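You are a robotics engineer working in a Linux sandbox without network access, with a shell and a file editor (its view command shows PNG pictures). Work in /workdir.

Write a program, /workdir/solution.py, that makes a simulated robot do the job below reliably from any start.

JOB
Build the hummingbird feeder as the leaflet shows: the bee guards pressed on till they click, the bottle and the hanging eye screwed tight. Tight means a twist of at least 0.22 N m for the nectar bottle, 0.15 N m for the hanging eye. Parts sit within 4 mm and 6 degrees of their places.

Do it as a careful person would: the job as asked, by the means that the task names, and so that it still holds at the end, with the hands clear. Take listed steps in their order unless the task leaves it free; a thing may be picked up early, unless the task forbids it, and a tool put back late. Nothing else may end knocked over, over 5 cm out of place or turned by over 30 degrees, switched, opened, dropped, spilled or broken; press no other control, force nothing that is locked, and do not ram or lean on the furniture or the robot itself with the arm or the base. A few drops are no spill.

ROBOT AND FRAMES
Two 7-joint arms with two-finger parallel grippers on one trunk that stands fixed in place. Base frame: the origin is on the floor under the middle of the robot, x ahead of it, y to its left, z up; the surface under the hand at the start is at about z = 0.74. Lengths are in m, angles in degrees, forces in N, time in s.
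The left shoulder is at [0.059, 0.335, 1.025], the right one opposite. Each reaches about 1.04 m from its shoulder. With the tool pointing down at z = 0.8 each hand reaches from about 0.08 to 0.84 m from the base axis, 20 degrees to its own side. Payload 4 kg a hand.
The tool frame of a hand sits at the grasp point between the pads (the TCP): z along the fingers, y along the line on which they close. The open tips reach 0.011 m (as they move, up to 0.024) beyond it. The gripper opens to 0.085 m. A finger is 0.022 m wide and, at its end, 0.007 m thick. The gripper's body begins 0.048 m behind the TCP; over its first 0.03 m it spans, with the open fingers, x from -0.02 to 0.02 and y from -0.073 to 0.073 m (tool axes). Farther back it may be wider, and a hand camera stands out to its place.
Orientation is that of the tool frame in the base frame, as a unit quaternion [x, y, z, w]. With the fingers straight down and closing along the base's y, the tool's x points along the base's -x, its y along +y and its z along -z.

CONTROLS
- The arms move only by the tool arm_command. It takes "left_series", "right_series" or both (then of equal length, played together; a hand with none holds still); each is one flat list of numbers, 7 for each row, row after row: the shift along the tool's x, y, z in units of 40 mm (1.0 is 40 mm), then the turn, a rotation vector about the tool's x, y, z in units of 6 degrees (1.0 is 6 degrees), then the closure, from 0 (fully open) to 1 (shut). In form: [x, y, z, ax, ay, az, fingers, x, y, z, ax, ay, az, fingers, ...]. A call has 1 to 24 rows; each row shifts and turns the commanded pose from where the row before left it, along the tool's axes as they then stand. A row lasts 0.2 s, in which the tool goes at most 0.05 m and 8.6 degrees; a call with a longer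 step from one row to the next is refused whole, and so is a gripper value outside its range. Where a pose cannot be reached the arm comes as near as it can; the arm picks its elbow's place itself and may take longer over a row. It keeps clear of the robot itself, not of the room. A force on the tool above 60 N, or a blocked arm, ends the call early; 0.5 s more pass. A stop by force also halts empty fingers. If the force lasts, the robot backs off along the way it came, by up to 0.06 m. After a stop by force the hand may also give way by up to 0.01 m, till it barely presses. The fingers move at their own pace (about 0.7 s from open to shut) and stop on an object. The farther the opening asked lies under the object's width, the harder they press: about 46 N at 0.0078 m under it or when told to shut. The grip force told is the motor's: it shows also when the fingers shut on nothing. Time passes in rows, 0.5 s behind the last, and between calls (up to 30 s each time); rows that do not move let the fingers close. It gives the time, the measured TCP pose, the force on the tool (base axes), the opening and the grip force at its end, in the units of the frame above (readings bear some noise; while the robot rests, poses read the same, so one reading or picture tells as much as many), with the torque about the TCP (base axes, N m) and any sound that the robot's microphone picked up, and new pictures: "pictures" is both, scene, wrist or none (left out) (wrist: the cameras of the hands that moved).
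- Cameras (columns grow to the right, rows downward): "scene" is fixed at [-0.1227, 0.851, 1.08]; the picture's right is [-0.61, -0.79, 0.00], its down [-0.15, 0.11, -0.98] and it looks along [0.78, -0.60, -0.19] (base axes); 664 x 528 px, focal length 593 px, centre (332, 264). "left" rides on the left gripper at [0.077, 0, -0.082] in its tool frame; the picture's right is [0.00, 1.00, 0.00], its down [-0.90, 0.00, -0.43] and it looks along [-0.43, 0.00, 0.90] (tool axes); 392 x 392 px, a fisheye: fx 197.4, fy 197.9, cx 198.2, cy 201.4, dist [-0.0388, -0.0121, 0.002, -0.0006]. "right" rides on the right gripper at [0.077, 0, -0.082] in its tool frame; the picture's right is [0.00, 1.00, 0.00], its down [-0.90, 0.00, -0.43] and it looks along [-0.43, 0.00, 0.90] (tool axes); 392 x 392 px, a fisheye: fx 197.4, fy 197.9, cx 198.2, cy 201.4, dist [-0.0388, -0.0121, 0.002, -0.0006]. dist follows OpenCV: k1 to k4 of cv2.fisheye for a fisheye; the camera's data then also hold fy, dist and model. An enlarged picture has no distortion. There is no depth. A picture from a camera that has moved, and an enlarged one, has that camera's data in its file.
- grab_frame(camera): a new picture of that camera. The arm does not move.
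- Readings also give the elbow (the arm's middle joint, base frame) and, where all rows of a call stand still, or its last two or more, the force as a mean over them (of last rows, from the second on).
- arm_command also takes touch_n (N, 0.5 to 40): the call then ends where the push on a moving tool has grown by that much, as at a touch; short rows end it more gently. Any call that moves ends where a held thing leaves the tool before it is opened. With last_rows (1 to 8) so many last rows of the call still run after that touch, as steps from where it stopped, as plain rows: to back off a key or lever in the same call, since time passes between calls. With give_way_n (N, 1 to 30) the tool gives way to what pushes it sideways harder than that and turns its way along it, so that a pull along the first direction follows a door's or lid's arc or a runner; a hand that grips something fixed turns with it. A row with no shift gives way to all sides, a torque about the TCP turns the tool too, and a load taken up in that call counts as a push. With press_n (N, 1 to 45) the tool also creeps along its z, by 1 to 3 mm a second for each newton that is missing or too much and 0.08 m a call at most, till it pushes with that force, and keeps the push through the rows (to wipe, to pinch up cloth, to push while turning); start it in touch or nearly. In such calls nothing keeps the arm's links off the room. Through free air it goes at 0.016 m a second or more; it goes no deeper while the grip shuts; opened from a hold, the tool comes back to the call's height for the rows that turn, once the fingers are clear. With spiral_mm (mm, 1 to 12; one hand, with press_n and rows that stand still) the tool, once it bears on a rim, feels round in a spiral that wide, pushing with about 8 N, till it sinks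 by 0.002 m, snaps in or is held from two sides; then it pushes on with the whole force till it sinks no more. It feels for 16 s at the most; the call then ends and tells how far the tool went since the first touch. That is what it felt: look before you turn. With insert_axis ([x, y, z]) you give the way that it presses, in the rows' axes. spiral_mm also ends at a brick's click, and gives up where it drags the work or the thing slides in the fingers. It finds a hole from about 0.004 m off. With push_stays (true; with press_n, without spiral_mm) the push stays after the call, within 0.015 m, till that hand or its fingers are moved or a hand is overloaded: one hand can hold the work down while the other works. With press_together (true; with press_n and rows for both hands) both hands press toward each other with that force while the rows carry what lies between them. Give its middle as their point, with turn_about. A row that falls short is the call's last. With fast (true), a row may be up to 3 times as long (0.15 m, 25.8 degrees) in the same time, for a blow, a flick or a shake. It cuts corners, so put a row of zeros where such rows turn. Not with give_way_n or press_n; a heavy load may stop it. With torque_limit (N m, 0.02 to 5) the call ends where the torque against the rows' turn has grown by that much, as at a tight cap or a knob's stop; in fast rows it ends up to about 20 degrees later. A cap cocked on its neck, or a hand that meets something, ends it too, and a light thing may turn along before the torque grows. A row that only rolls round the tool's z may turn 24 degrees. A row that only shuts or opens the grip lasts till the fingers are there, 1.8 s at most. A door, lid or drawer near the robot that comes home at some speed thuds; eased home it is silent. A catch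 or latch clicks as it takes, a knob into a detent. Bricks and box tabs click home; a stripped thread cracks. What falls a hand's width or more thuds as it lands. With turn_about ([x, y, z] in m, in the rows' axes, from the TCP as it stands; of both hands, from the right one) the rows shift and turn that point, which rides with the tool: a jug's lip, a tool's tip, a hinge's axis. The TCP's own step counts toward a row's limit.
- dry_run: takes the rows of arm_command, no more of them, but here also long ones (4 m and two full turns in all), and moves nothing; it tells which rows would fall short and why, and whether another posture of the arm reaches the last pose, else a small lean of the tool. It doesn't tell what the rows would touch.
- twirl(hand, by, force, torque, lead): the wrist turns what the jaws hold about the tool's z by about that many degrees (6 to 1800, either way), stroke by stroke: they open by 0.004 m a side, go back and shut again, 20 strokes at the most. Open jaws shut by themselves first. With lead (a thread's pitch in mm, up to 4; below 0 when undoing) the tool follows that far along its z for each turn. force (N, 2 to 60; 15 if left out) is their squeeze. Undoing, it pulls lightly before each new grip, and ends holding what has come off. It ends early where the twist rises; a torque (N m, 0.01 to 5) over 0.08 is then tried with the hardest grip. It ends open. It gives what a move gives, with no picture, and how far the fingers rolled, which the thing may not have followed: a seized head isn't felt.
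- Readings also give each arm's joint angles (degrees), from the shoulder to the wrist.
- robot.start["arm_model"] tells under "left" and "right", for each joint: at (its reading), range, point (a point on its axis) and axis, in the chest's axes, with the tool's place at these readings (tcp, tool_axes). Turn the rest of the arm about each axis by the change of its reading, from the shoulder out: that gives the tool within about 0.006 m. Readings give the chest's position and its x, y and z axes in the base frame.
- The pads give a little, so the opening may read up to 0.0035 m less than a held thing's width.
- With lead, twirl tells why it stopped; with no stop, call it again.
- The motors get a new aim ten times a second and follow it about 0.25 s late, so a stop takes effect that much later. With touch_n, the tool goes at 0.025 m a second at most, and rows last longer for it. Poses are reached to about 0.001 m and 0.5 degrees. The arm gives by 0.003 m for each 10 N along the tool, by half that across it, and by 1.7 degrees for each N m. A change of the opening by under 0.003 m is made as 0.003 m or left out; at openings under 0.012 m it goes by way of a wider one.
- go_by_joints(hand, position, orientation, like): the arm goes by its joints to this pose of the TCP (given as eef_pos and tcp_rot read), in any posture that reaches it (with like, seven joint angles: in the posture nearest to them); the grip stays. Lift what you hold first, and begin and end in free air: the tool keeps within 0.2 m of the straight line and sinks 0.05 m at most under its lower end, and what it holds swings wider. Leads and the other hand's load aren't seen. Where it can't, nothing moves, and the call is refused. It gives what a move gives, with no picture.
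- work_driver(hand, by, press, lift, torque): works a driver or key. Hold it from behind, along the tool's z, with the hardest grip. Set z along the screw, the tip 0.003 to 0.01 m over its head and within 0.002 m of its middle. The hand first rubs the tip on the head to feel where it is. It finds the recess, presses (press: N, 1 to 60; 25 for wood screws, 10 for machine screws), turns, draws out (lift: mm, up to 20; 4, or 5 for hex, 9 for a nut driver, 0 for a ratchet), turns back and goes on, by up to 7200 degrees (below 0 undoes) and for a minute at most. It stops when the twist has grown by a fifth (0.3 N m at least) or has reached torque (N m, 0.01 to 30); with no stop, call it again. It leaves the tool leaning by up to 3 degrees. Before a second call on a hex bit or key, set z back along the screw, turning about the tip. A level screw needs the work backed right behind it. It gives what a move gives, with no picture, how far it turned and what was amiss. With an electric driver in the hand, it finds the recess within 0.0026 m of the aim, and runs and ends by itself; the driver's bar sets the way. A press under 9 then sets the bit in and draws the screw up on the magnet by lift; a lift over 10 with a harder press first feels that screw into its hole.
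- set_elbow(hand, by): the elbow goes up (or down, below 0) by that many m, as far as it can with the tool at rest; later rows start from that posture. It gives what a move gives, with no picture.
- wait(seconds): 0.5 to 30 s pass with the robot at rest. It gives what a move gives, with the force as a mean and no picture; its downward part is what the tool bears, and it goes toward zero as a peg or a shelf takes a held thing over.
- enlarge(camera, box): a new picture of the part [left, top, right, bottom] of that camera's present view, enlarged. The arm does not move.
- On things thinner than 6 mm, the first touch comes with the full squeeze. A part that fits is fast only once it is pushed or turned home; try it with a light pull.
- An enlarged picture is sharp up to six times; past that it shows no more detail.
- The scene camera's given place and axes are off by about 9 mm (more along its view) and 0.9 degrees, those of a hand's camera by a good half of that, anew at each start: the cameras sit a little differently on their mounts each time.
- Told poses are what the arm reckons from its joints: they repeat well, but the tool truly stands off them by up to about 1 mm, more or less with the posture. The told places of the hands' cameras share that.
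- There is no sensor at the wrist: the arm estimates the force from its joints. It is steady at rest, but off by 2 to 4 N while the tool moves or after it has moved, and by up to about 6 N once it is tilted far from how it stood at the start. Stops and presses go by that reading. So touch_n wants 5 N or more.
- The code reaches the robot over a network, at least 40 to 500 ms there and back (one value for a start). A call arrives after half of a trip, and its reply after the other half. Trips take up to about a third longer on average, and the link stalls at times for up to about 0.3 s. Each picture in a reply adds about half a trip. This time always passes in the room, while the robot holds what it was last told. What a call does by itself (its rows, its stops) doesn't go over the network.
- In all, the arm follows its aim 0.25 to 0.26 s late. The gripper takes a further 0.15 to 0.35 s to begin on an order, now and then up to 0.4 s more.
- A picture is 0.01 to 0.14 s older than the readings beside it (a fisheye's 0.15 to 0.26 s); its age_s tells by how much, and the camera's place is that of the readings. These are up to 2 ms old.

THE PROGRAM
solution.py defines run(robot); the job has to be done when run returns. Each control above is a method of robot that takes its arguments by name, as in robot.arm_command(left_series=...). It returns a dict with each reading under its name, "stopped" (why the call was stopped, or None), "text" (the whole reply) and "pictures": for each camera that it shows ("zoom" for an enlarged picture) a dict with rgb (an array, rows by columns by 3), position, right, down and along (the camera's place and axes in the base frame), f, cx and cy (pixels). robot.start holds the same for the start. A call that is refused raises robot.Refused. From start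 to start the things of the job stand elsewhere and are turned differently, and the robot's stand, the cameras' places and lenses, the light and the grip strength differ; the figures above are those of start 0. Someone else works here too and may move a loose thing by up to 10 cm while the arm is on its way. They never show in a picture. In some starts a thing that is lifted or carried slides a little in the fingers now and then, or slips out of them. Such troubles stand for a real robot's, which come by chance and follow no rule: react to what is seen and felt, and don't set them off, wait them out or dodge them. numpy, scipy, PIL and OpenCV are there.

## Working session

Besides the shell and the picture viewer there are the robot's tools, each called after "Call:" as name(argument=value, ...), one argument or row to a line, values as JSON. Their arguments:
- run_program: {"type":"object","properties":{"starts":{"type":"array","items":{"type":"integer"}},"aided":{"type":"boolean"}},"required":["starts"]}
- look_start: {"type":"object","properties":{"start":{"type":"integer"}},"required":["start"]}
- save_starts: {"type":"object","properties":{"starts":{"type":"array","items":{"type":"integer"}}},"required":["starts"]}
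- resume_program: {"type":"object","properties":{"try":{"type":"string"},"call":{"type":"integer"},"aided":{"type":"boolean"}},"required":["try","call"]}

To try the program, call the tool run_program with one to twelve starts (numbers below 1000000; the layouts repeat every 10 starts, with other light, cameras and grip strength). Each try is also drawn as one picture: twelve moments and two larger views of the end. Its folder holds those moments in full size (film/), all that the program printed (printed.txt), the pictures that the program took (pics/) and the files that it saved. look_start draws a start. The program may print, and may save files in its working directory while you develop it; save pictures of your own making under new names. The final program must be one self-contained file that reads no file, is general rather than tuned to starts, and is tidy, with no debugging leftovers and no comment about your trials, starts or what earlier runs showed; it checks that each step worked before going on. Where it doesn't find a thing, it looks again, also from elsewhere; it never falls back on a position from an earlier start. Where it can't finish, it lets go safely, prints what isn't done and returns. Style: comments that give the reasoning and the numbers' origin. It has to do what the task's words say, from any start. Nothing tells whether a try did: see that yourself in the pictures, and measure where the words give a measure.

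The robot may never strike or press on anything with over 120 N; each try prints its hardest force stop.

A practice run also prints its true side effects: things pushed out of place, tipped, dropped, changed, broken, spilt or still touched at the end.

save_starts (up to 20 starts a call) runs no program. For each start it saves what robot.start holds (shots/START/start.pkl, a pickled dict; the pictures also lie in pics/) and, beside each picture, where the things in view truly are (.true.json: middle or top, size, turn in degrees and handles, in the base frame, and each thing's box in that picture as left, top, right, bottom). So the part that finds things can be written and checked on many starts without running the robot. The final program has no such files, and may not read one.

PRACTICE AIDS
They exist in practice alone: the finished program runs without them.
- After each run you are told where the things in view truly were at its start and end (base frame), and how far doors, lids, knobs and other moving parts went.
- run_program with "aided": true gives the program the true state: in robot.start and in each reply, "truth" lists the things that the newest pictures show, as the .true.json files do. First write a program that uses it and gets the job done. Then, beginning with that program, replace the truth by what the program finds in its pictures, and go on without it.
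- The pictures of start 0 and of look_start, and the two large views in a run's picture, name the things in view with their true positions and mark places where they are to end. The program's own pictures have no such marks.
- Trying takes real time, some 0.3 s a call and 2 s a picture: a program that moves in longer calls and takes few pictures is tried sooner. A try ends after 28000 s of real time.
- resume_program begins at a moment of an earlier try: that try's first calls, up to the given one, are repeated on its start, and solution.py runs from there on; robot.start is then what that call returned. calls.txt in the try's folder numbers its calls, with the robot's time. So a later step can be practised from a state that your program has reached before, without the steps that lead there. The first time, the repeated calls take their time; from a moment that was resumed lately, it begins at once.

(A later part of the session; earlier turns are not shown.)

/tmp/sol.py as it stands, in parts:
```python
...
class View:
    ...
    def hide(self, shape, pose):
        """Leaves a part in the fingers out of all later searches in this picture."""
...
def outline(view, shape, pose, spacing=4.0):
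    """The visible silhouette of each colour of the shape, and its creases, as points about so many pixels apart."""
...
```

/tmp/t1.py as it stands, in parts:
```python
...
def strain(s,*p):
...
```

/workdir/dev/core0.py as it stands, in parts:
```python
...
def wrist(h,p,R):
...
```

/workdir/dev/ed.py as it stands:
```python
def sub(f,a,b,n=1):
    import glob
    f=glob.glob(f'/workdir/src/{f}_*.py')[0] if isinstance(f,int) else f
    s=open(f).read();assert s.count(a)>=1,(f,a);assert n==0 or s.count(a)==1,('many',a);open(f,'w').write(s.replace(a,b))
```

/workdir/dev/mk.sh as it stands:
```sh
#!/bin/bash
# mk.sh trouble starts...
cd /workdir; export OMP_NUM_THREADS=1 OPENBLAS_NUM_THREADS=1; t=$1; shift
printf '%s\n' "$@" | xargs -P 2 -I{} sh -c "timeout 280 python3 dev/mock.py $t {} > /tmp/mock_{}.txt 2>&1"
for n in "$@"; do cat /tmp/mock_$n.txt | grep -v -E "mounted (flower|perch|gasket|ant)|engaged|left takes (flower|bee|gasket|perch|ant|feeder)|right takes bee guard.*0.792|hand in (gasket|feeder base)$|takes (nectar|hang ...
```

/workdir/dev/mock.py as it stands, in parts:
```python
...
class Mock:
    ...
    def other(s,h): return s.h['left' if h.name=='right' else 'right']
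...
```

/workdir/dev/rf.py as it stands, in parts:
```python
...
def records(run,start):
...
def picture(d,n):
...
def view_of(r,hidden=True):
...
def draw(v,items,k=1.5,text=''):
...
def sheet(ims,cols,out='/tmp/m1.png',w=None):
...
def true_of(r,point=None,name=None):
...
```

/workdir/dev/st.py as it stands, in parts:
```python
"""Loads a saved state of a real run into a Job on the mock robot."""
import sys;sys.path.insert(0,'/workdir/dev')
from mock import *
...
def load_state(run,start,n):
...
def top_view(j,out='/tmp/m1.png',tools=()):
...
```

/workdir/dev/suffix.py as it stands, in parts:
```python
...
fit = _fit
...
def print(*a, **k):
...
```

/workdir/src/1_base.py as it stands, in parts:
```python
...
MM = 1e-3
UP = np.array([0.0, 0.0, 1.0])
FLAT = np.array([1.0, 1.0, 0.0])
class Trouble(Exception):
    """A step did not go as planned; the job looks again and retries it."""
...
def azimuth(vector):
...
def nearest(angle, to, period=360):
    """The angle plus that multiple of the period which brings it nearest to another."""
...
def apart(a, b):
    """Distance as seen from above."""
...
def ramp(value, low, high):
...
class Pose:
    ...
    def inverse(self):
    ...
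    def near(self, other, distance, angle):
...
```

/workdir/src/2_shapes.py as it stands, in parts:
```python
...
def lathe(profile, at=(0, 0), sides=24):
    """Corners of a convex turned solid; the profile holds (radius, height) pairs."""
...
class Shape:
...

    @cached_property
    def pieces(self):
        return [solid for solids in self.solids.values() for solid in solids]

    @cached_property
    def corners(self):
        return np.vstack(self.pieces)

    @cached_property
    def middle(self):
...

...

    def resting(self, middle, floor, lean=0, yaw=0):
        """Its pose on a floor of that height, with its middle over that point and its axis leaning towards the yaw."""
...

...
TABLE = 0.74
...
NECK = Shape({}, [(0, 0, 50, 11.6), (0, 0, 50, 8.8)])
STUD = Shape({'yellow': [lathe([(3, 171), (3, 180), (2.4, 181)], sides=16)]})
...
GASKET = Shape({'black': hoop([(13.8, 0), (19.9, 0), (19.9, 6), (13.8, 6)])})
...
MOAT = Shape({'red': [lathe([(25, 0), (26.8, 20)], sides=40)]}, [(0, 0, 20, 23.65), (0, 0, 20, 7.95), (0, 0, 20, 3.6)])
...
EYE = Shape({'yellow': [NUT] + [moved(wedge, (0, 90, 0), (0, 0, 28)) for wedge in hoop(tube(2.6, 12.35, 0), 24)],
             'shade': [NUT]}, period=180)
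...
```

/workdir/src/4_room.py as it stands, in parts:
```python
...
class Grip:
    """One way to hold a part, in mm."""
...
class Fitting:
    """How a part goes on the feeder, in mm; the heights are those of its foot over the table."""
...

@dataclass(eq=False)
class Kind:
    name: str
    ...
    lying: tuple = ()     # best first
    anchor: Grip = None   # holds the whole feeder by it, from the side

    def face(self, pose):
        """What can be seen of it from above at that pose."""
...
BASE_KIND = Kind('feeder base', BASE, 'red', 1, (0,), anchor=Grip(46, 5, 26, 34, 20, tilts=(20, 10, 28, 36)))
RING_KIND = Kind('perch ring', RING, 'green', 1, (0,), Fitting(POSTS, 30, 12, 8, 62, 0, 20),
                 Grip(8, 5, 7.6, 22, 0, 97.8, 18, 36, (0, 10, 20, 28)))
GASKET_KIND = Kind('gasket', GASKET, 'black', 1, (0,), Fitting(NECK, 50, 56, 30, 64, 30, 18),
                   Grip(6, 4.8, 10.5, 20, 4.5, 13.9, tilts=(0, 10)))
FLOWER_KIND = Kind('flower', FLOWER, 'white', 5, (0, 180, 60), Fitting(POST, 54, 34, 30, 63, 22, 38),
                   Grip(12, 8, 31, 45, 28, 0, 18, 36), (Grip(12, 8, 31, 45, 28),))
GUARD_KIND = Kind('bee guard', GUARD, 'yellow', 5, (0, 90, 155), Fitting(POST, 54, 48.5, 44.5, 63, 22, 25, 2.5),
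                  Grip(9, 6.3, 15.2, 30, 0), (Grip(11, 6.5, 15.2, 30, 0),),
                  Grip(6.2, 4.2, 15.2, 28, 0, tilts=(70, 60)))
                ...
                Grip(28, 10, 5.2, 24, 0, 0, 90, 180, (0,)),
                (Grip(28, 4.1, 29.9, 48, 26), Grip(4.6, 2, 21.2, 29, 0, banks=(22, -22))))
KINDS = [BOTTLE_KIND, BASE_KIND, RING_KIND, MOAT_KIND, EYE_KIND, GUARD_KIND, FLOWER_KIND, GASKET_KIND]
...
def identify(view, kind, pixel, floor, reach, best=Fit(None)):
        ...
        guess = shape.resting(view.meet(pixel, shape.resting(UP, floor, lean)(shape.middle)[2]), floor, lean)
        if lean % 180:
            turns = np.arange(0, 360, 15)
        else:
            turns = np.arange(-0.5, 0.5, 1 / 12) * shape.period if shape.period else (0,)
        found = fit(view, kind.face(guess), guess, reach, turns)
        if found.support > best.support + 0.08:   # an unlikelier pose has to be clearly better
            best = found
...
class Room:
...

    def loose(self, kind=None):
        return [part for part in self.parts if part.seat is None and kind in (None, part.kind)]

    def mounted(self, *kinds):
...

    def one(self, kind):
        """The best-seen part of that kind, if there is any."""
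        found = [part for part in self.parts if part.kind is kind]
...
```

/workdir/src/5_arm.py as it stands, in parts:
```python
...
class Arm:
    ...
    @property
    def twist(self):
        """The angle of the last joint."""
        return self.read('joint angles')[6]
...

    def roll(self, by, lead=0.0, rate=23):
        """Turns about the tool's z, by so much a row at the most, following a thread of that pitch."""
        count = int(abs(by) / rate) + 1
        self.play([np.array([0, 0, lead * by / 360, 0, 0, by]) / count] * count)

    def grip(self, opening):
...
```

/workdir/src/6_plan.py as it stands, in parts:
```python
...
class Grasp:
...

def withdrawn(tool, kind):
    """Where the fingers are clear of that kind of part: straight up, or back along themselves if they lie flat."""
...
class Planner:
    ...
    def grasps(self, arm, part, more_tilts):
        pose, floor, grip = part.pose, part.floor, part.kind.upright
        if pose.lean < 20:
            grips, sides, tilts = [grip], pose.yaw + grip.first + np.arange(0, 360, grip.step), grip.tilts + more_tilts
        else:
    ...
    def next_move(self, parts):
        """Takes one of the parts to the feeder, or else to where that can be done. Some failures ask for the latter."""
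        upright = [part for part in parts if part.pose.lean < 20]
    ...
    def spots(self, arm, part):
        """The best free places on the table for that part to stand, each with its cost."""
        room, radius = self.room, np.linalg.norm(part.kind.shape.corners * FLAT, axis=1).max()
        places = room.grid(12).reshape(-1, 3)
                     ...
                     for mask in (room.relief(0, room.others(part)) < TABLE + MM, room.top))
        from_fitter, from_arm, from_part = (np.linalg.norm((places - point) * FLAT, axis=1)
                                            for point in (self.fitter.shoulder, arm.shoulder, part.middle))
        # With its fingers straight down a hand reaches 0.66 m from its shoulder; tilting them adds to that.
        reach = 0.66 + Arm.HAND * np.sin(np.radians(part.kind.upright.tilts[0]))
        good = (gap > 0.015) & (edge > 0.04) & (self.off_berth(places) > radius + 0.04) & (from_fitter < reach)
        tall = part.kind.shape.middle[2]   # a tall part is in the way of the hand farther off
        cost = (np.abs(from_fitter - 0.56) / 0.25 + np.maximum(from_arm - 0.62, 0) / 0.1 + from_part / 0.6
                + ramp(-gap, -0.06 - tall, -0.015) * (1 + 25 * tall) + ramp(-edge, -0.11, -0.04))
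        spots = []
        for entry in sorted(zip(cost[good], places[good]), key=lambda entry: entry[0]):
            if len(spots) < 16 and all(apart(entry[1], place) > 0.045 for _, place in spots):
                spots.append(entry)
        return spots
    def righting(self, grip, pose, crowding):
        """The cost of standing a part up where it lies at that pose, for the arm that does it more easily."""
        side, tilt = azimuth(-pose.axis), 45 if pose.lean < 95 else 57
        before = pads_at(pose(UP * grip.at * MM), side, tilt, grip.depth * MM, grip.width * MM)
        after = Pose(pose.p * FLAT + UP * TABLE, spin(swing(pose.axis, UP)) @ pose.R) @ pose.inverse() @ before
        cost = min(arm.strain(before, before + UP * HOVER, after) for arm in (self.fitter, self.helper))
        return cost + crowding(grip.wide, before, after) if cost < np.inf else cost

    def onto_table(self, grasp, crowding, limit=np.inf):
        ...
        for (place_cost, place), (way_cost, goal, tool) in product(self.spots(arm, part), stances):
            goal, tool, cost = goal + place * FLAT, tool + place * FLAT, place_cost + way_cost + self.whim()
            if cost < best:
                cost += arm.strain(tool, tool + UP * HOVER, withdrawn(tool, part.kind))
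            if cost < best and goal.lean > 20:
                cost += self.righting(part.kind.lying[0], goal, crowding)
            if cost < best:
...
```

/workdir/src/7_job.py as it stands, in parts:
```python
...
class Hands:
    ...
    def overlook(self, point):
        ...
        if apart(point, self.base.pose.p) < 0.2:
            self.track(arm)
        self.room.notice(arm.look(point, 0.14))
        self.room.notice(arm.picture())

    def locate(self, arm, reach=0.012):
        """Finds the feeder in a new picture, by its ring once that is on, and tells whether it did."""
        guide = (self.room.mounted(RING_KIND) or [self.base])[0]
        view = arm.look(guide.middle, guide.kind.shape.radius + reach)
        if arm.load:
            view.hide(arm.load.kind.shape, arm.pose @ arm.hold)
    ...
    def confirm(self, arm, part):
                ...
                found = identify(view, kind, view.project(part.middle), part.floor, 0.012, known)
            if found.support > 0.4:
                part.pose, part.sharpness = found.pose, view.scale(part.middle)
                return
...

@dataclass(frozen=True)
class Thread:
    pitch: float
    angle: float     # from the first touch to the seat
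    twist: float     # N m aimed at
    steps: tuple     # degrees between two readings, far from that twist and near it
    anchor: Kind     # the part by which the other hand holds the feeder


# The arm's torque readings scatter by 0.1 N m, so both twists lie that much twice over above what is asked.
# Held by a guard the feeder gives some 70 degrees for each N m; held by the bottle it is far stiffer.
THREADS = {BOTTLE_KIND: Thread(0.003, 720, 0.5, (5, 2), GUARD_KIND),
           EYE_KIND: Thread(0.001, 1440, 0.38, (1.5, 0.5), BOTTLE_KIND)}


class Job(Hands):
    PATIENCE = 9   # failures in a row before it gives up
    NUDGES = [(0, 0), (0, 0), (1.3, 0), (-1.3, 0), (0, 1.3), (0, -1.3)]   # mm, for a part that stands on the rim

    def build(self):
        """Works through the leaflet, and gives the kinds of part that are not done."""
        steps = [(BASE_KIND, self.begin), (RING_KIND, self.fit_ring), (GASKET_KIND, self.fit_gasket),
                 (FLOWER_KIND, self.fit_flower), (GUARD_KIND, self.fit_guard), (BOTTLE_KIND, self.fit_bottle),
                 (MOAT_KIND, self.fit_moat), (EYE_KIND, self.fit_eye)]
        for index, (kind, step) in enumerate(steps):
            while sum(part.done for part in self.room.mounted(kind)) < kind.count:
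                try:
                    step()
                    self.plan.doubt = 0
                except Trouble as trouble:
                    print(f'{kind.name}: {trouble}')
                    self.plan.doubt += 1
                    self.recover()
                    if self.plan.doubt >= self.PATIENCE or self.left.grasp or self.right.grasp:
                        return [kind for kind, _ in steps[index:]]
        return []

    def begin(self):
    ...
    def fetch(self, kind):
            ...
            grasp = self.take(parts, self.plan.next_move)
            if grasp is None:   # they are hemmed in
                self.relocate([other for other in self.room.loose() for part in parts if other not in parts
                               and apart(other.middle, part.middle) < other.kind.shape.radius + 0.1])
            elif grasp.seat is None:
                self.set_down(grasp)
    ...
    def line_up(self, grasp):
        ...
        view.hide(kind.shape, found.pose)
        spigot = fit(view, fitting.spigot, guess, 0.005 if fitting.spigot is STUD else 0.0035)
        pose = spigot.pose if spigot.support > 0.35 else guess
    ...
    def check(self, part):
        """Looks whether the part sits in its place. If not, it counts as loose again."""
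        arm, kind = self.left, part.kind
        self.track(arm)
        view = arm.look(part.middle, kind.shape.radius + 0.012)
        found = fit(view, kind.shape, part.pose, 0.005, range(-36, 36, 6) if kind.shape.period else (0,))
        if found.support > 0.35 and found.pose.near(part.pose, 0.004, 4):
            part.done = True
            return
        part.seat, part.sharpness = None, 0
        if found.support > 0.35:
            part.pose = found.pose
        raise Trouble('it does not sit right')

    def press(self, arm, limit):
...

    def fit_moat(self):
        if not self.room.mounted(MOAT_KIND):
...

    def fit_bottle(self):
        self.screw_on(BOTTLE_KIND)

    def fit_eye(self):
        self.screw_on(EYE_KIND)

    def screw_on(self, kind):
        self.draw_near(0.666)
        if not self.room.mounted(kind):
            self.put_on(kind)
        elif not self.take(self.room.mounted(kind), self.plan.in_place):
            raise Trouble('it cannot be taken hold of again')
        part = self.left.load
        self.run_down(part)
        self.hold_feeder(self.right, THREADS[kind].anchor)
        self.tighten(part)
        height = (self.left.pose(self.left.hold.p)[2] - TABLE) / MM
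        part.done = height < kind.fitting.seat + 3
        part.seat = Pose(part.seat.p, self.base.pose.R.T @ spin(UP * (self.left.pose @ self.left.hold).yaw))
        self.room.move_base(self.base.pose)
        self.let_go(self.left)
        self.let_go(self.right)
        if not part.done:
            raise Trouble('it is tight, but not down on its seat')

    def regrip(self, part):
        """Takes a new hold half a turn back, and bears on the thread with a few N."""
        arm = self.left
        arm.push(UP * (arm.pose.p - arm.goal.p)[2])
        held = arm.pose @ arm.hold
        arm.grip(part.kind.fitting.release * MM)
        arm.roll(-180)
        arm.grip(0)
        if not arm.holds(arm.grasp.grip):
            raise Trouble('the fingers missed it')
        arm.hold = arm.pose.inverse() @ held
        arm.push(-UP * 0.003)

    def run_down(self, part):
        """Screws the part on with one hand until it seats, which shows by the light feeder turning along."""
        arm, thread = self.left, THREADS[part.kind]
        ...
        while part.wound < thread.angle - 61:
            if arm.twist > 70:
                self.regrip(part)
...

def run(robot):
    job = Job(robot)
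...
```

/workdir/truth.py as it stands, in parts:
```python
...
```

```bash
cd /workdir; export OMP_NUM_THREADS=1 OPENBLAS_NUM_THREADS=1; cat > /tmp/e2.py <<'EOF'
import sys;sys.path.insert(0,'/workdir/dev')
from ed import sub
# shapes
sub(2,"""    @cached_property
    def radius(self):
        return float(np.linalg.norm(self.corners - self.middle, axis=1).max())
""","""    @cached_property
    def radius(self):
        return float(np.linalg.norm(self.corners - self.middle, axis=1).max())

    @property
    def turns(self):
        \"\"\"The turns about its axis that a search has to try.\"\"\"
        return np.arange(-0.5, 0.5, 1 / 12) * self.period if self.period else (0,)
""")
sub(4,"""        if lean % 180:
            turns = np.arange(0, 360, 15)
        else:
            turns = np.arange(-0.5, 0.5, 1 / 12) * shape.period if shape.period else (0,)
        found = fit(view, kind.face(guess), guess, reach, turns)
""","""        found = fit(view, kind.face(guess), guess, reach, range(0, 360, 15) if lean % 180 else shape.turns)
""")
# kinds
sub(4,"""    anchor: Grip = None   # holds the whole feeder by it, from the side
""","""    anchor: Grip = None   # holds the whole feeder by it, from the side
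    carry: Grip = None    # takes the place of the upright grip for a move across the table
""")
sub(4,"""GASKET_KIND = Kind('gasket', GASKET, 'black', 1, (0,), Fitting(NECK, 50, 56, 30, 64, 30, 18),
                   Grip(6, 4.8, 10.5, 20, 4.5, 13.9, tilts=(0, 10)))""",
"""# Taken by its wall the gasket stays round, but it hugs the inner finger until the neck strips it off.
GASKET_KIND = Kind('gasket', GASKET, 'black', 1, (0,), Fitting(NECK, 50, 56, 30, 64, 30, 23),
                   Grip(6, 4.8, 10.5, 20, 4.5, 13.9, tilts=(0,)), carry=Grip(6, 5, 21, 50, 17, tilts=(0,)))""")
sub(4,"Grip(28, 4.1, 29.9, 48, 26)","Grip(28, 4.6, 29.9, 48, 26)")
# arm
sub(5,"""    def roll(self, by, lead=0.0, rate=23):
        \"\"\"Turns about the tool's z, by so much a row at the most, following a thread of that pitch.\"\"\"
        count = int(abs(by) / rate) + 1
        self.play([np.array([0, 0, lead * by / 360, 0, 0, by]) / count] * count)
""","""    def roll(self, by, advance, rate=23):
        \"\"\"Turns about the tool's z, by so much a row at the most, and advances along it meanwhile.\"\"\"
        count = int(abs(by) / rate) + 1
        self.play([np.array([0, 0, advance, 0, 0, by]) / count] * count)
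""")
sub(5,"""    def twist(self):
""","""    def wrist(self):
""")
sub(7,"arm.twist","arm.wrist",0)
# planner
sub(6,"""        pose, floor, grip = part.pose, part.floor, part.kind.upright
        if pose.lean < 20:
""","""        pose, floor = part.pose, part.floor
        if pose.lean < 20:
            grip = part.kind.carry if more_tilts and part.kind.carry else part.kind.upright
""")
sub(6,"or else to where that can be done. Some failures ask for the latter.","or else to where that can be done.")
# job
sub(7,"            if found.support > 0.4:\n                part.pose, part.sharpness","            if found.support > 0.3:\n                part.pose, part.sharpness")
sub(7,"""    angle: float     # from the first touch to the seat
    twist: float     # N m aimed at
    steps: tuple     # degrees between two readings, far from that twist and near it
    anchor: Kind     # the part by which the other hand holds the feeder


# The arm's torque readings scatter by 0.1 N m, so both twists lie that much twice over above what is asked.
# Held by a guard the feeder gives some 70 degrees for each N m; held by the bottle it is far stiffer.
THREADS = {BOTTLE_KIND: Thread(0.003, 720, 0.5, (5, 2), GUARD_KIND),
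           EYE_KIND: Thread(0.001, 1440, 0.38, (1.5, 0.5), BOTTLE_KIND)}
""","""    angle: float     # from the first touch to the seat
    steps: tuple     # degrees between two torque readings, while it is far from tight and when it is nearly so
    anchor: Kind     # the part by which the other hand holds the feeder


# Held by a guard the feeder gives some 70 degrees for each N m; held by the bottle it is far stiffer.
THREADS = {BOTTLE_KIND: Thread(0.003, 720, (5, 2), GUARD_KIND), EYE_KIND: Thread(0.001, 1440, (1.5, 0.5), BOTTLE_KIND)}
# 0.22 and 0.15 N m are asked. Friction in the joints puts an arm's reading off by up to 0.2 N m.
TWIST = 0.42
""")
sub(7,"""    NUDGES = [(0, 0), (0, 0), (1.3, 0), (-1.3, 0), (0, 1.3), (0, -1.3)]   # mm, for a part that stands on the rim
""","""    # For a part that stands on the rim, in mm; the narrowest holes take their post from 0.7 mm off.
    NUDGES = [(0, 0), (-1, 0), (1, 0), (0, 1), (0, -1), (0, 0)]
""")
sub(7,"""        steps = [(BASE_KIND, self.begin), (RING_KIND, self.fit_ring), (GASKET_KIND, self.fit_gasket),
                 (FLOWER_KIND, self.fit_flower), (GUARD_KIND, self.fit_guard), (BOTTLE_KIND, self.fit_bottle),
                 (MOAT_KIND, self.fit_moat), (EYE_KIND, self.fit_eye)]
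        for index, (kind, step) in enumerate(steps):
            while sum(part.done for part in self.room.mounted(kind)) < kind.count:
                try:
                    step()
                    self.plan.doubt = 0
                except Trouble as trouble:
                    print(f'{kind.name}: {trouble}')
                    self.plan.doubt += 1
                    self.recover()
                    if self.plan.doubt >= self.PATIENCE or self.left.grasp or self.right.grasp:
                        return [kind for kind, _ in steps[index:]]
        return []
""","""        steps = {BASE_KIND: self.begin, RING_KIND: self.fit_ring, GASKET_KIND: self.fit_gasket,
                 FLOWER_KIND: self.fit_flower, GUARD_KIND: self.fit_guard, BOTTLE_KIND: self.fit_bottle,
                 MOAT_KIND: self.fit_moat, EYE_KIND: self.fit_eye}
        most = 0
        while True:
            undone = [kind for kind in steps if self.room.wants(kind)]
            if not undone or self.plan.doubt >= self.PATIENCE or self.left.grasp or self.right.grasp:
                return undone
            try:
                steps[undone[0]]()
            except Trouble as trouble:
                print(f'{undone[0].name}: {trouble}')
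                self.plan.doubt += 1
                self.recover()
            done = sum(part.done for part in self.room.parts)
            if done > most:
                most, self.plan.doubt = done, 0
""")
sub(4,"""    def one(self, kind):
""","""    def wants(self, kind):
        return sum(part.done for part in self.mounted(kind)) < kind.count

    def one(self, kind):
""")
sub(4,"""    def loose(self, kind=None):
        return [part for part in self.parts if part.seat is None and kind in (None, part.kind)]
""","""    def loose(self, kind=None):
        return [part for part in self.parts if part.seat is None and kind in (None, part.kind)]
""")
sub(7,"""            self.track(arm)
            if not (self.base.pose @ grasp.seat).near(goal, 0.008, 8):
                self.plan.onto_feeder(grasp, self.plan.crowding(grasp.part))
            elif arm.goal.near(start, 0.01, 10):
                break
        else:
            raise Trouble('the feeder does not stay in its place')
""","""            self.track(arm)
            if (self.base.pose @ grasp.seat).near(goal, 0.008, 8):
                break
            self.plan.onto_feeder(grasp, self.plan.crowding(grasp.part))
        else:
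            raise Trouble('the feeder does not stay in its place')
        if not arm.goal.near(start, 0.01, 10):
            self.go(arm, start)
""")
sub(7,"0.005 if fitting.spigot is STUD else 0.0035)","0.005 if fitting.spigot in (NECK, STUD) else 0.0035)")
sub(2,"@dataclass\nclass Shape:","@dataclass(eq=False)\nclass Shape:")
sub(7,"""        \"\"\"Looks whether the part sits in its place. If not, it counts as loose again.\"\"\"
        arm, kind = self.left, part.kind
        self.track(arm)
        view = arm.look(part.middle, kind.shape.radius + 0.012)
        found = fit(view, kind.shape, part.pose, 0.005, range(-36, 36, 6) if kind.shape.period else (0,))
        if found.support > 0.35 and found.pose.near(part.pose, 0.004, 4):
            part.done = True
            return
        part.seat, part.sharpness = None, 0
        if found.support > 0.35:
            part.pose = found.pose
        raise Trouble('it does not sit right')
""","""        \"\"\"Looks whether the part sits in its place. If not, it counts as loose again, unless it is screwed on.\"\"\"
        arm, shape = self.left, part.kind.face(part.pose)
        self.track(arm)
        view = arm.look(part.pose(shape.middle), shape.radius + 0.012)
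        found = fit(view, shape, part.pose, 0.005, shape.turns)
        seen = found.support > 0.3
        part.done = seen and found.pose.near(part.pose, 0.004, 180 if part.wound else 4)
        if not part.done:
            if not part.wound:
                part.pose, part.seat, part.sharpness = found.pose if seen else part.pose, None, 0
            raise Trouble('it does not sit right')
""")
s=open('/workdir/src/7_job.py').read()
a=s.index("    def fit_moat(self):");b=s.index("def run(robot):")
s=s[:a]+'''    def fit_bottle(self):
        self.finish(self.screw_on(BOTTLE_KIND))

    def fit_moat(self):
        if self.room.mounted(EYE_KIND):
            return self.centre_moat()
        if not self.room.mounted(MOAT_KIND):
            self.put_on(MOAT_KIND)
            self.let_go(self.left)
        self.check(self.room.one(MOAT_KIND))

    def fit_eye(self):
        eye = self.screw_on(EYE_KIND)
        # 4 mm are allowed, and the measure is good to about 1 mm.
        if apart(*self.axes()) > min(2.5 + 0.5 * self.plan.doubt, 4) * MM:
            self.wind(eye, -min(120, self.left.wrist + 160), 6)
            self.room.one(MOAT_KIND).done = False
            raise Trouble('the moat has wandered off its axis')
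        self.finish(eye)

    def axes(self):
        """Where the axes of the eye and of the moat under it are, measured in one picture."""
        arm, eye, moat = self.left, self.room.one(EYE_KIND), self.room.one(MOAT_KIND)
        view = arm.look(moat.pose(UP * 0.02), 0.045)
        pose = arm.pose @ arm.hold if arm.load else fit(view, EYE, eye.pose, 0.005, EYE.turns).pose
        view.hide(EYE, pose)
        found = fit(view, MOAT, Pose(pose.p * FLAT + moat.pose.p * UP), 0.007)
        if found.support < 0.3:
            raise Trouble('the moat is not seen clearly')
        return pose.p, found.pose.p

    def centre_moat(self):
        """Pushes the moat back under the slackened eye, by shutting the fingers round it on the eye's axis."""
        arm, moat, grip = self.left, self.room.one(MOAT_KIND), MOAT_KIND.upright
        self.travel(arm, self.plan.vantage(arm, moat.middle, 0.16))
        self.track(arm)
        axis, middle = self.axes()
        side = nearest(azimuth(middle - axis) + 90, arm.heading(axis), 180)
        tool = pads_at(axis * FLAT + moat.pose(UP * grip.at * MM) * UP, side, 0, grip.depth * MM, grip.width * MM)
        self.close(Grasp(arm, moat, grip, tool, 0), tool + UP * HOVER)
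        self.let_go(arm)
        moat.done = True   # it is measured again once the eye is tight

    def screw_on(self, kind):
        """Screws a part on and makes it tight. Both hands still hold on."""
        self.draw_near(0.666)
        if not self.room.mounted(kind):
            self.put_on(kind)
        elif not self.take(self.room.mounted(kind), self.plan.in_place):
            raise Trouble('it cannot be taken hold of again')
        part = self.left.load
        self.run_down(part)
        self.hold_feeder(self.right, THREADS[kind].anchor)
        self.tighten(part)
        return part

    def finish(self, part):
        self.let_go(self.left)
        self.let_go(self.right)
        self.check(part)

    def wind(self, part, by, rate=23):
        """Turns the part on by that angle, following its thread."""
        self.left.roll(by, THREADS[part.kind].pitch * by / 360, rate)
        part.wound += by

    def regrip(self, part):
        """Takes a new hold half a turn back, as high as the part now stands, and bears on it with a few N."""
        arm, thread, fitting = self.left, THREADS[part.kind], part.kind.fitting
        foot = TABLE + fitting.seat * MM + thread.pitch * max(0, thread.angle - part.wound) / 360
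        held = arm.pose @ arm.hold
        arm.grip(fitting.release * MM)
        arm.roll(-180, arm.goal(arm.grasp.hold.p)[2] - foot)
        arm.grip(0)
        if not arm.holds(arm.grasp.grip):
            raise Trouble('the fingers missed it')
        arm.hold = arm.pose.inverse() @ Pose(held.p * FLAT + UP * foot, held.R)
        arm.push(-UP * 0.003)

    def run_down(self, part):
        """Screws the part on with one hand until it seats, which shows by the light feeder turning along."""
        arm, thread = self.left, THREADS[part.kind]
        arm.push(-UP * 0.003)
        while part.wound < thread.angle - 61:
            if arm.wrist > 70:
                self.regrip(part)
            self.wind(part, min(thread.angle - 60 - part.wound, 100 - arm.wrist))
        # The rest goes slowly: a jerk would turn the loose ring and flowers on the base.
        self.locate(arm)
        for _ in range(18):
            if arm.wrist > 80:
                self.regrip(part)
            before = self.base.pose.yaw
            self.wind(part, 30, 6)
            if self.locate(arm) and nearest(self.base.pose.yaw - before, 0, 72) < -8:
                if arm.wrist > 50:
                    self.regrip(part)
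                    self.locate(arm)
                return
        raise Trouble('its thread does not take')

    def tighten(self, part):
        """Turns on in small steps, against the right hand, until both arms feel the twist."""
        arm, holder, (coarse, fine) = self.left, self.right, THREADS[part.kind].steps
        lever = apart(holder.grasp.part.pose.p, self.base.pose.p)

        def borne():
            return -holder.read('torque')[2] - np.cross(holder.pose.p - arm.pose.p, holder.read('wrist_force'))[2]

        zero, rest, limit = borne(), arm.read('wrist_force'), part.wound + 150
        turning, holding = [0] * 4, [0] * 4   # single readings scatter by 0.1 N m, so four are averaged
        while np.mean(turning[-4:]) < TWIST * (1 if np.mean(holding[-4:]) > 0.7 * TWIST else 1.5):
            if part.wound > limit:
                raise Trouble('it does not get tight')
            if arm.wrist > 140:
                self.regrip(part)
            self.wind(part, fine if np.mean(turning[-2:]) > 0.6 * TWIST else coarse)
            turning.append(arm.read('torque')[2])
            # Held by one guard, the feeder also pushes the turning hand aside, with the twist over that lever.
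            holding.append(max(borne() - zero, lever * apart(arm.read('wrist_force'), rest)))
        # The arms are wound up like springs, and would throw the feeder about if they let go now.
        for _ in range(4):
            self.wind(part, -coarse)
            if arm.read('torque')[2] < 0.15:
                break


'''+s[b:]
open('/workdir/src/7_job.py','w').write(s)
EOF
python3 /tmp/e2.py && cat > /tmp/p1.py <<'EOF'
import sys;sys.path.insert(0,'/workdir/dev')
from st import *
j=load_state('012',51,378);R=j.room
for p in R.loose(): print(p.kind.name,p.middle.round(3),round(p.pose.lean),round(azimuth(p.pose.axis)))
print(j.base.pose.p);top_view(j)
EOF
python3 /tmp/p1.py; grep -n -E "===|!!!|plan " runs/012_start51/log.txt | awk '/fit_bottle/{f=1} f' | head -20 | cut -c1-160
```

```text
hanging eye [0.611 0.006 0.747] 105 -4
nectar bottle [0.841 0.02  0.769] 90 63
ant moat [ 0.702 -0.201  0.75 ] 0 0
flower [0.499 0.059 0.752] 60 -176
[0.62850681 0.23690894 0.74      ]
383:=== fit_bottle after call 378 at 494 s
384:!!! [494] nectar bottle: a part that is in the way cannot be moved
388:=== fit_bottle after call 383 at 497 s
389:!!! [497] nectar bottle: a part that is in the way cannot be moved
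393:=== fit_bottle after call 388 at 501 s
394:!!! [501] nectar bottle: a part that is in the way cannot be moved
398:=== fit_bottle after call 393 at 506 s
399:!!! [506] nectar bottle: a part that is in the way cannot be moved
403:=== fit_bottle after call 398 at 510 s
404:!!! [510] nectar bottle: a part that is in the way cannot be moved
408:=== fit_bottle after call 403 at 514 s
409:!!! [514] nectar bottle: a part that is in the way cannot be moved
413:=== fit_bottle after call 408 at 519 s
414:!!! [519] nectar bottle: a part that is in the way cannot be moved
418:=== fit_bottle after call 413 at 524 s
419:!!! [524] nectar bottle: a part that is in the way cannot be moved
423:=== fit_bottle after call 418 at 527 s
424:!!! [527] nectar bottle: a part that is in the way cannot be moved
429:!!! [538] Not done: nectar bottle, ant moat, hanging eye
```

View /tmp/m1.png

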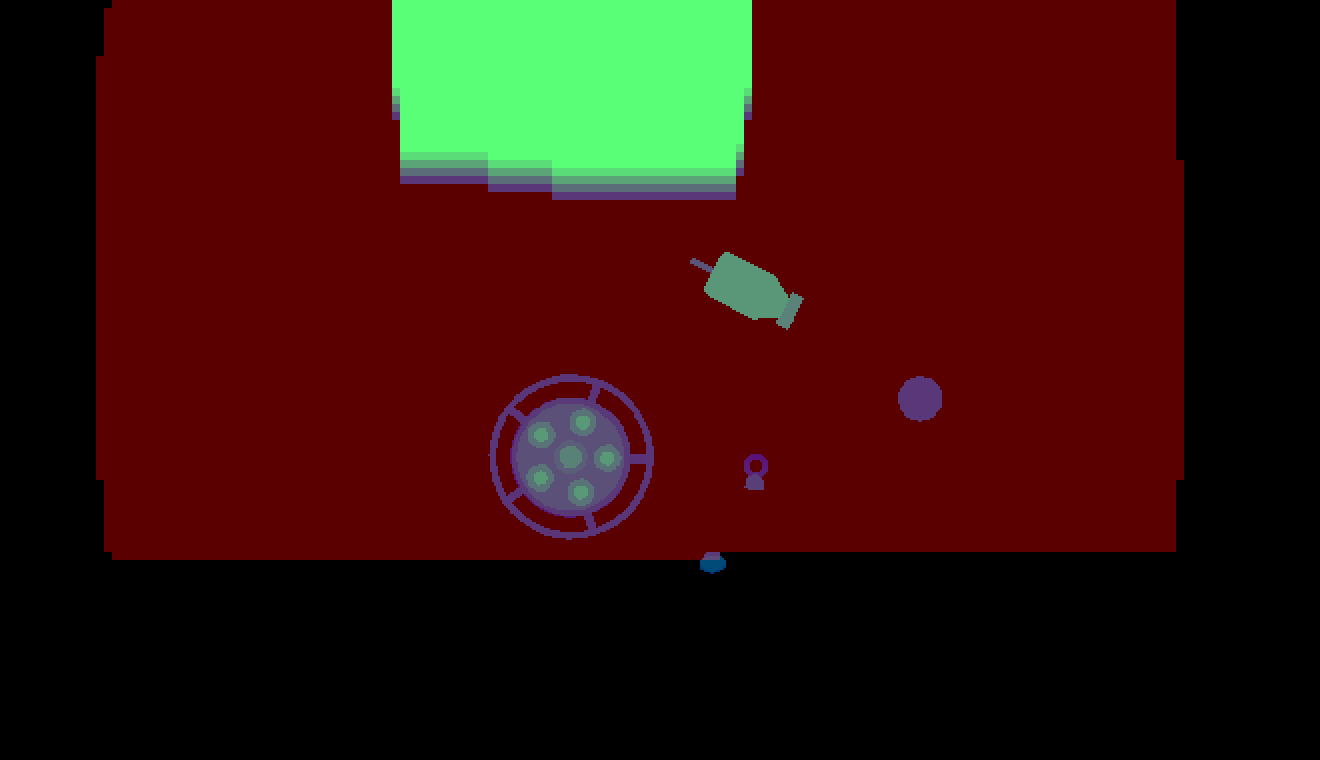

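```bash
cd /workdir; export OMP_NUM_THREADS=1 OPENBLAS_NUM_THREADS=1; cat > /tmp/e3.py <<'EOF'
import sys;sys.path.insert(0,'/workdir/dev')
from ed import sub
sub(6,"""        \"\"\"The best free places on the table for that part to stand, each with its cost.\"\"\"
""","""        \"\"\"The best free places on the table for that part, each with its cost.\"\"\"
""")
sub(6,"""        from_fitter, from_arm, from_part = (np.linalg.norm((places - point) * FLAT, axis=1)
                                            for point in (self.fitter.shoulder, arm.shoulder, part.middle))
        # With its fingers straight down a hand reaches 0.66 m from its shoulder; tilting them adds to that.
        reach = 0.66 + Arm.HAND * np.sin(np.radians(part.kind.upright.tilts[0]))
        good = (gap > 0.015) & (edge > 0.04) & (self.off_berth(places) > radius + 0.04) & (from_fitter < reach)
        tall = part.kind.shape.middle[2]   # a tall part is in the way of the hand farther off
        cost = (np.abs(from_fitter - 0.56) / 0.25 + np.maximum(from_arm - 0.62, 0) / 0.1 + from_part / 0.6
                + ramp(-gap, -0.06 - tall, -0.015) * (1 + 25 * tall) + ramp(-edge, -0.11, -0.04))
        spots = []
        for entry in sorted(zip(cost[good], places[good]), key=lambda entry: entry[0]):
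            if len(spots) < 16 and all(apart(entry[1], place) > 0.045 for _, place in spots):
""","""        from_fitter, from_helper, from_part = (np.linalg.norm((places - point) * FLAT, axis=1)
                                               for point in (self.fitter.shoulder, self.helper.shoulder, part.middle))
        good = ((gap > 0.015) & (edge > 0.04) & (self.off_berth(places) > radius + 0.04)
                & (from_fitter < reach(part.kind.upright.tilts[0] if part.pose.lean < 20 else 40)))
        tall = part.kind.shape.middle[2]   # a tall part is in the way of the hand farther off
        cost = (np.abs(from_fitter - 0.56) / 0.25 + from_part / 0.6
                + ramp(-gap, -0.06 - tall, -0.015) * (1 + 25 * tall) + ramp(-edge, -0.11, -0.04))
        if arm is self.fitter:   # the little space that both hands reach is kept free for handing parts over
            cost += 0.5 * (from_helper < 0.7) + np.maximum(from_fitter - 0.62, 0) / 0.1
        else:
            cost += np.maximum(from_helper - 0.62, 0) / 0.1
        spots = []
        for entry in sorted(zip(cost[good], places[good]), key=lambda entry: entry[0]):
            if len(spots) < 24 and all(apart(entry[1], place) > 0.045 for _, place in spots):
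""")
sub(6,"""def withdrawn(tool, kind):""","""def reach(tilt):
    \"\"\"How far from its shoulder a hand works at ease on the table: 0.66 m, and more as its fingers tilt outward.\"\"\"
    return 0.66 + Arm.HAND * np.sin(np.radians(tilt))


def withdrawn(tool, kind):""")
sub(6,"""        \"\"\"The cost of standing a part up where it lies at that pose, for the arm that does it more easily.\"\"\"
""","""        \"\"\"The cost of standing a part up that lies at that pose. The helper would have to do it on the spot.\"\"\"
""")
sub(6,"""        cost = min(arm.strain(before, before + UP * HOVER, after) for arm in (self.fitter, self.helper))
        return cost + crowding(grip.wide, before, after) if cost < np.inf else cost
""","""        for extra, arm, tools in ((0, self.fitter, [before]), (1, self.helper, [before, after])):
            cost = arm.strain(before + UP * HOVER, *tools)
            if cost < np.inf:
                return extra + cost + crowding(grip.wide, *tools)
        return np.inf
""")
sub(6,"""            goal, tool, cost = goal + place * FLAT, tool + place * FLAT, place_cost + way_cost + self.whim()
            if cost < best:
""","""            goal, tool, cost = goal + place * FLAT, tool + place * FLAT, place_cost + way_cost + self.whim()
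            if goal.lean < 20 and apart(place, self.fitter.shoulder) > reach(part.kind.upright.tilts[0]):
                continue
            if cost < best:
""")
sub(7,"""            if grasp is None:   # they are hemmed in
                self.relocate([other for other in self.room.loose() for part in parts if other not in parts
                               and apart(other.middle, part.middle) < other.kind.shape.radius + 0.1])
""","""            if grasp is None:   # they are hemmed in, or the space between the hands is taken
                places = [part.middle for part in parts] + [np.array([0.6, 0])]
                self.relocate([other for other in self.room.loose() if other not in parts and
                               min(apart(other.middle, place) for place in places) < other.kind.shape.radius + 0.1])
""")
sub(4,"""        return [part for part in self.parts if part.seat is None and kind in (None, part.kind)]
""","""        return [part for part in self.parts if part.seat is None and kind in (None, part.kind)]
""")
sub(7,"""            done = sum(part.done for part in self.room.parts)
""","""            # Once all parts of a kind are on, any other of that kind was a mistaken sighting.
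            self.room.parts = [part for part in self.room.parts if part.seat is not None or self.room.wants(part.kind)]
            done = sum(part.done for part in self.room.parts)
""")
EOF
python3 /tmp/e3.py; cat > dev/t_state.py <<'EOF'
import sys;sys.path.insert(0,'/workdir/dev')
from st import *
j=load_state(sys.argv[1],int(sys.argv[2]),int(sys.argv[3]));R=j.room;P=j.plan
kind={'eye':EYE_KIND,'bottle':BOTTLE_KIND,'moat':MOAT_KIND}[sys.argv[4]];p=R.one(kind);out=''
for _ in range(6):
    t0=time.process_time();g=P.next_move([p]);dt=time.process_time()-t0
    if g is None: out+=f' FAIL({dt:.1f}s)';break
    out+=f' | {g.arm.name[0]} t{g.style[0]} b{g.style[1]} c{g.cost:.1f} ({dt:.1f}s)'
    if g.seat is not None: break
    lean=min(kind.leans,key=lambda l:abs(l-g.goal.lean));yaw=azimuth(g.goal.axis) if lean else g.goal.yaw
    p.pose=kind.shape.resting(g.goal(kind.shape.middle),TABLE,lean,yaw);out+=f' -> {p.middle[:2].round(2)} {lean} az{yaw:.0f}'
print(out)
EOF
python3 dev/t_state.py 012 51 378 bottle; (python3 dev/t_plan.py bottle 0 40 > /tmp/pb.txt &  python3 dev/t_plan.py eye 0 40 > /tmp/pe.txt; wait); grep -c . /tmp/pb.txt /tmp/pe.txt; grep FAIL /tmp/pb.txt /tmp/pe.txt; awk -F'|' '{print NF-1}' /tmp/pb.txt | sort | uniq -c; awk -F'|' '{print NF-1}' /tmp/pe.txt | sort | uniq -c; grep -oh "([0-9.]*s)" /tmp/pb.txt /tmp/pe.txt | tr -d '(s)' | sort -n | tail -5
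```

```text
 | r t45 b0 c9.9 (0.2s) -> [ 0.6  -0.12] 90 az120 | l t45 b0 c2.0 (0.9s) -> [0.66 0.51] 0 az100 | l t0 b0 c0.6 (0.0s)
/tmp/pb.txt:41
/tmp/pe.txt:41
      1 0
     31 2
      9 3
      1 0
     19 2
     21 3
1.0
1.0
1.1
1.1
1.1
```

```bash
cd /workdir; export OMP_NUM_THREADS=1 OPENBLAS_NUM_THREADS=1; dev/mk.sh 0 0 1 2 3 4 5 6 7 8 9 2>&1 | grep -v -E "MOCK (left|right) (takes|puts)" | cut -c1-220
```

```text
=== start 0
The feeder is built.
=== 0: clock 796 cpu 32 calls 559 pics 143 real 54; mounted 16 clicks 5 tight [np.float64(0.42), np.float64(0.48)]
=== start 1
perch ring: the fingers missed the gasket
perch ring: the fingers missed the gasket
perch ring: the fingers missed the gasket
perch ring: the fingers missed the gasket
perch ring: the fingers missed the gasket
perch ring: the fingers missed the gasket
perch ring: the fingers missed the gasket
perch ring: the fingers missed the gasket
perch ring: the fingers missed the gasket
Not done: perch ring, gasket, flower, bee guard, nectar bottle, ant moat, hanging eye
=== 1: clock 227 cpu 23 calls 177 pics 72 real 28; mounted 1 clicks 0 tight []
=== start 2
The feeder is built.
=== 2: clock 798 cpu 31 calls 557 pics 141 real 55; mounted 16 clicks 5 tight [np.float64(0.54), np.float64(0.43)]
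=== start 3
perch ring: the fingers missed the gasket
perch ring: the fingers missed the gasket
perch ring: the fingers missed the gasket
perch ring: the fingers missed the gasket
perch ring: the fingers missed the gasket
perch ring: the fingers missed the gasket
perch ring: the fingers missed the gasket
perch ring: the fingers missed the gasket
perch ring: the fingers missed the gasket
Not done: perch ring, gasket, flower, bee guard, nectar bottle, ant moat, hanging eye
=== 3: clock 291 cpu 22 calls 197 pics 72 real 28; mounted 1 clicks 0 tight []
=== start 4
The feeder is built.
=== 4: clock 811 cpu 34 calls 574 pics 143 real 60; mounted 16 clicks 5 tight [np.float64(0.5), np.float64(0.55)]
=== start 5
The feeder is built.
=== 5: clock 766 cpu 35 calls 536 pics 139 real 59; mounted 16 clicks 5 tight [np.float64(0.36), np.float64(0.47)]
=== start 6
The feeder is built.
=== 6: clock 838 cpu 33 calls 588 pics 145 real 57; mounted 16 clicks 5 tight [np.float64(0.46), np.float64(0.53)]
=== start 7
perch ring: the fingers missed the gasket
perch ring: the fingers missed the gasket
perch ring: the fingers missed the gasket
perch ring: the fingers missed the gasket
perch ring: the fingers missed the gasket
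perch ring: the fingers missed the gasket
perch ring: the fingers missed the gasket
perch ring: the fingers missed the gasket
perch ring: the fingers missed the gasket
Not done: perch ring, gasket, flower, bee guard, nectar bottle, ant moat, hanging eye
=== 7: clock 276 cpu 29 calls 202 pics 76 real 36; mounted 1 clicks 0 tight []
=== start 8
   [723] MOCK touch rim 5.7
   [724] MOCK touch rim 5.7
   [733] MOCK touch rim 4.6
   [734] MOCK touch rim 4.6
The feeder is built.
=== 8: clock 878 cpu 32 calls 616 pics 151 real 56; mounted 16 clicks 5 tight [np.float64(0.48), np.float64(0.56)]
=== start 9
The feeder is built.
=== 9: clock 784 cpu 30 calls 558 pics 141 real 52; mounted 16 clicks 5 tight [np.float64(0.52), np.float64(0.47)]
```

```bash
cd /workdir; export OMP_NUM_THREADS=1 OPENBLAS_NUM_THREADS=1; cat > /tmp/e4.py <<'EOF'
import sys;sys.path.insert(0,'/workdir/dev')
from ed import sub
sub(4,"carry=Grip(6, 5, 21, 50, 17, tilts=(0,)))","carry=Grip(6, 3.3, 39.8, 50, 17, tilts=(0,), give=23))")
sub(4,"""    banks: tuple = (0,)   # the hand may lean this far sideways round a lying part, to reach farther
""","""    banks: tuple = (0,)   # the hand may lean this far sideways round a lying part, to reach farther
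    give: float = 4     # the opening may read this much under the width, as the pads or the part give
""")
sub(5,"""        \"\"\"Whether the fingers press on something that wide; the pads give by up to 3.5 mm.\"\"\"
        return self.read('finger_force') > 4 and -4 < self.opening / MM - grip.width < 3""","""        \"\"\"Whether the fingers press on something as wide as that grip.\"\"\"
        return self.read('finger_force') > 4 and -grip.give < self.opening / MM - grip.width < 3""")
EOF
python3 /tmp/e4.py; tail -22 /tmp/mock_8.txt | cut -c1-150;  dev/mk.sh 0 1 3 7 2>&1 | grep -v -E "MOCK (left|right) (takes|puts)" | cut -c1-220
```

```text
   [464] MOCK right takes bee guard w=14.7 shift=0.1 [ 0.814 -0.325  0.747] tilt 28 j7 -2
   [472] MOCK right puts bee guard [0.565 0.005 0.748] fall -0.0 lean 0
   [490] MOCK left takes bee guard w=15.0 shift=0.0 [0.565 0.005 0.747] tilt 28 j7 86
   [504] MOCK engaged bee guard off 0.59
   [517] MOCK left takes nectar bottle w=57.6 shift=0.1 [ 0.751 -0.004  0.769] tilt 45 j7 -43
   [527] MOCK left puts nectar bottle [0.595 0.455 0.813] fall 0.0 lean 0
   [542] MOCK left takes nectar bottle w=57.6 shift=0.0 [0.595 0.455 0.812] tilt 0 j7 58
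   [556] MOCK engaged nectar bottle off 0.32
   [610] MOCK right takes bee guard w=15.0 shift=0.2 [0.644 0.165 0.792] tilt 70 j7 7
   [651] MOCK left takes ant moat w=53.1 shift=0.0 [ 0.583 -0.166  0.75 ] tilt 28 j7 79
   [665] MOCK mounted ant moat off 0.16 z 151.0 yaw -19.1
   [682] MOCK right takes hanging eye w=29.1 shift=0.2 [ 0.689 -0.167  0.747] tilt 57 j7 0
   [692] MOCK right puts hanging eye [ 0.595 -0.025  0.761] fall -0.0 lean 0
   [713] MOCK left takes hanging eye w=5.1 shift=0.2 [ 0.595 -0.025  0.761] tilt 0 j7 96
   [723] MOCK touch rim 5.7
   [724] MOCK touch rim 5.7
   [733] MOCK touch rim 4.6
   [734] MOCK touch rim 4.6
   [744] MOCK engaged hanging eye off 0.54
   [750] MOCK left takes hanging eye w=4.8 shift=0.0 [0.684 0.187 0.937] tilt 0 j7 -51
The feeder is built.
=== 8: clock 878 cpu 32 calls 616 pics 151 real 56; mounted 16 clicks 5 tight [np.float64(0.48), np.float64(0.56)]
=== start 1
The feeder is built.
=== 1: clock 812 cpu 33 calls 563 pics 142 real 54; mounted 16 clicks 5 tight [np.float64(0.44), np.float64(0.41)]
=== start 3
flower: the flower is not where it was seen
The feeder is built.
=== 3: clock 904 cpu 33 calls 617 pics 150 real 59; mounted 16 clicks 5 tight [np.float64(0.4), np.float64(0.48)]
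=== start 7
flower: the flower is not where it was seen
The feeder is built.
=== 7: clock 864 cpu 33 calls 610 pics 153 real 55; mounted 16 clicks 5 tight [np.float64(0.42), np.float64(0.49)]
```

```bash
cd /workdir; export OMP_NUM_THREADS=1 OPENBLAS_NUM_THREADS=1; cat > /tmp/d1.py <<'EOF'
import sys;sys.path.insert(0,'/workdir/dev')
import mock as M
from mock import *
of=M.fit;ims=[]
def f(view,shape,guess,reach,*a,**k):
    r=of(view,shape,guess,reach,*a,**k);ch=[x.name for x in traceback.extract_stack()]
    if ch[-2]=='line_up' and 'fit_eye' in ch:
        print(shape is STUD,r.support,r.seen,((r.pose.p-guess.p)*1e3).round(1),((m.base.pose.p-guess.p)*1e3).round(1));im=view.picture['rgb'].copy();im[view.hidden>0]//=2
        for c in outline(view,shape,r.pose):
            for u in c.pixels: cv2.circle(im,tuple(int(x) for x in u),1,(0,255,255))
        ims.append(im)
    return r
M.fit=f
m=Mock(8);m.say=lambda *a:0;run(m);Image.fromarray(np.hstack(ims[:4])).save('/tmp/m1.png')
EOF
python3 /tmp/d1.py
```

```text
False 0.8691588640213013 107 [-0.1 -0.   0. ] [ -15.8  -12.1 -190.2]
True 0.717391312122345 46 [-4.3 -4.1  0. ] [-0.1 -0.1  0. ]
False 0.8683287501335144 107 [-0.  -0.1  0. ] [ -15.9  -12.3 -190. ]
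True 0.717391312122345 46 [-4.3 -4.1  0. ] [-0.1 -0.1  0. ]
False 0.8604852557182312 107 [0. 0. 0.] [ -16.   -12.4 -190. ]
True 0.7446808218955994 47 [0.1 0.2 0. ] [-0.1 -0.1  0. ]
The feeder is built.
```

View /tmp/m1.png

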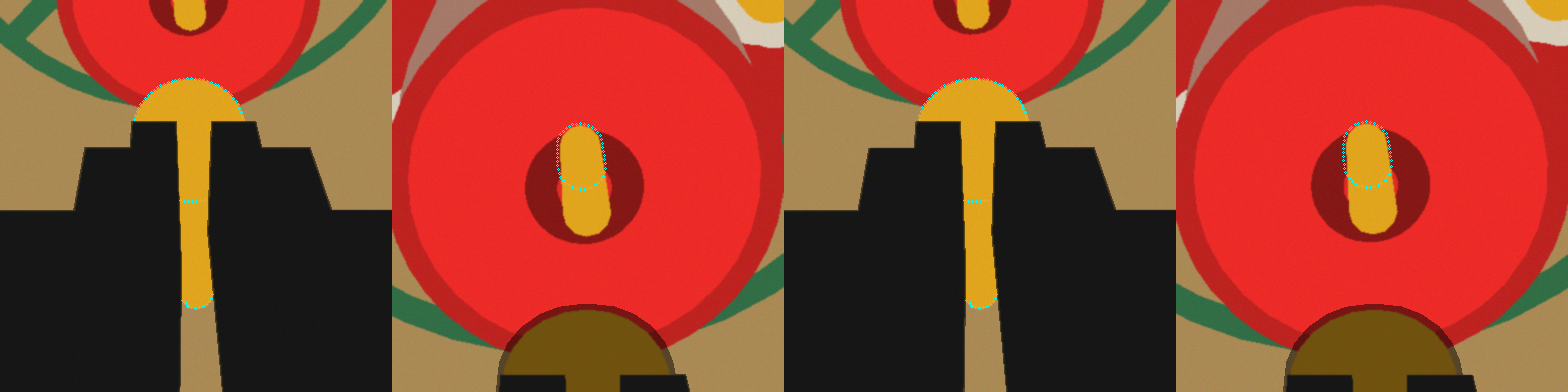

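```bash
cd /workdir; export OMP_NUM_THREADS=1 OPENBLAS_NUM_THREADS=1; cat > /tmp/d2.py <<'EOF'
import sys;sys.path.insert(0,'/workdir/dev')
from rf import *
ims=[]
LONG=Shape({'yellow': [lathe([(3, 151), (3, 180), (2.4, 181)], sides=16)]})
for s in range(50,58):
    for r in records('012',s):
        if r['shape']=='STUD' and 'fit_moat' in r['chain']:
            v=view_of(r);g=Pose(*r['guess']);t=true_of(r)['centre']
            F=[fit(v,sh,g,0.005) for sh in (STUD,LONG)]
            print(s,r['n'],[(round(f.support,2),((f.pose.p-t)[:2]*1e3).round(1)) for f in F])
            ims.append(draw(v,[(LONG,F[1].pose)]))
sheet(ims,3,w=330)
EOF
python3 /tmp/d2.py
```

```text
50 517 [(1.0, array([-0.2, -0.2])), (0.7, array([-0.2, -0.3]))]
52 522 [(0.91, array([-0. ,  1.5])), (0.73, array([0.4, 1.2]))]
53 685 [(0.93, array([-0.4,  1.1])), (0.68, array([-0.3,  0.8]))]
54 595 [(1.0, array([ 0.1, -0.1])), (0.76, array([ 0.2, -0.3]))]
55 569 [(1.0, array([0.7, 1. ])), (0.67, array([0.9, 0.6]))]
56 515 [(1.0, array([-0.,  0.])), (0.74, array([-0. , -0.1]))]
```

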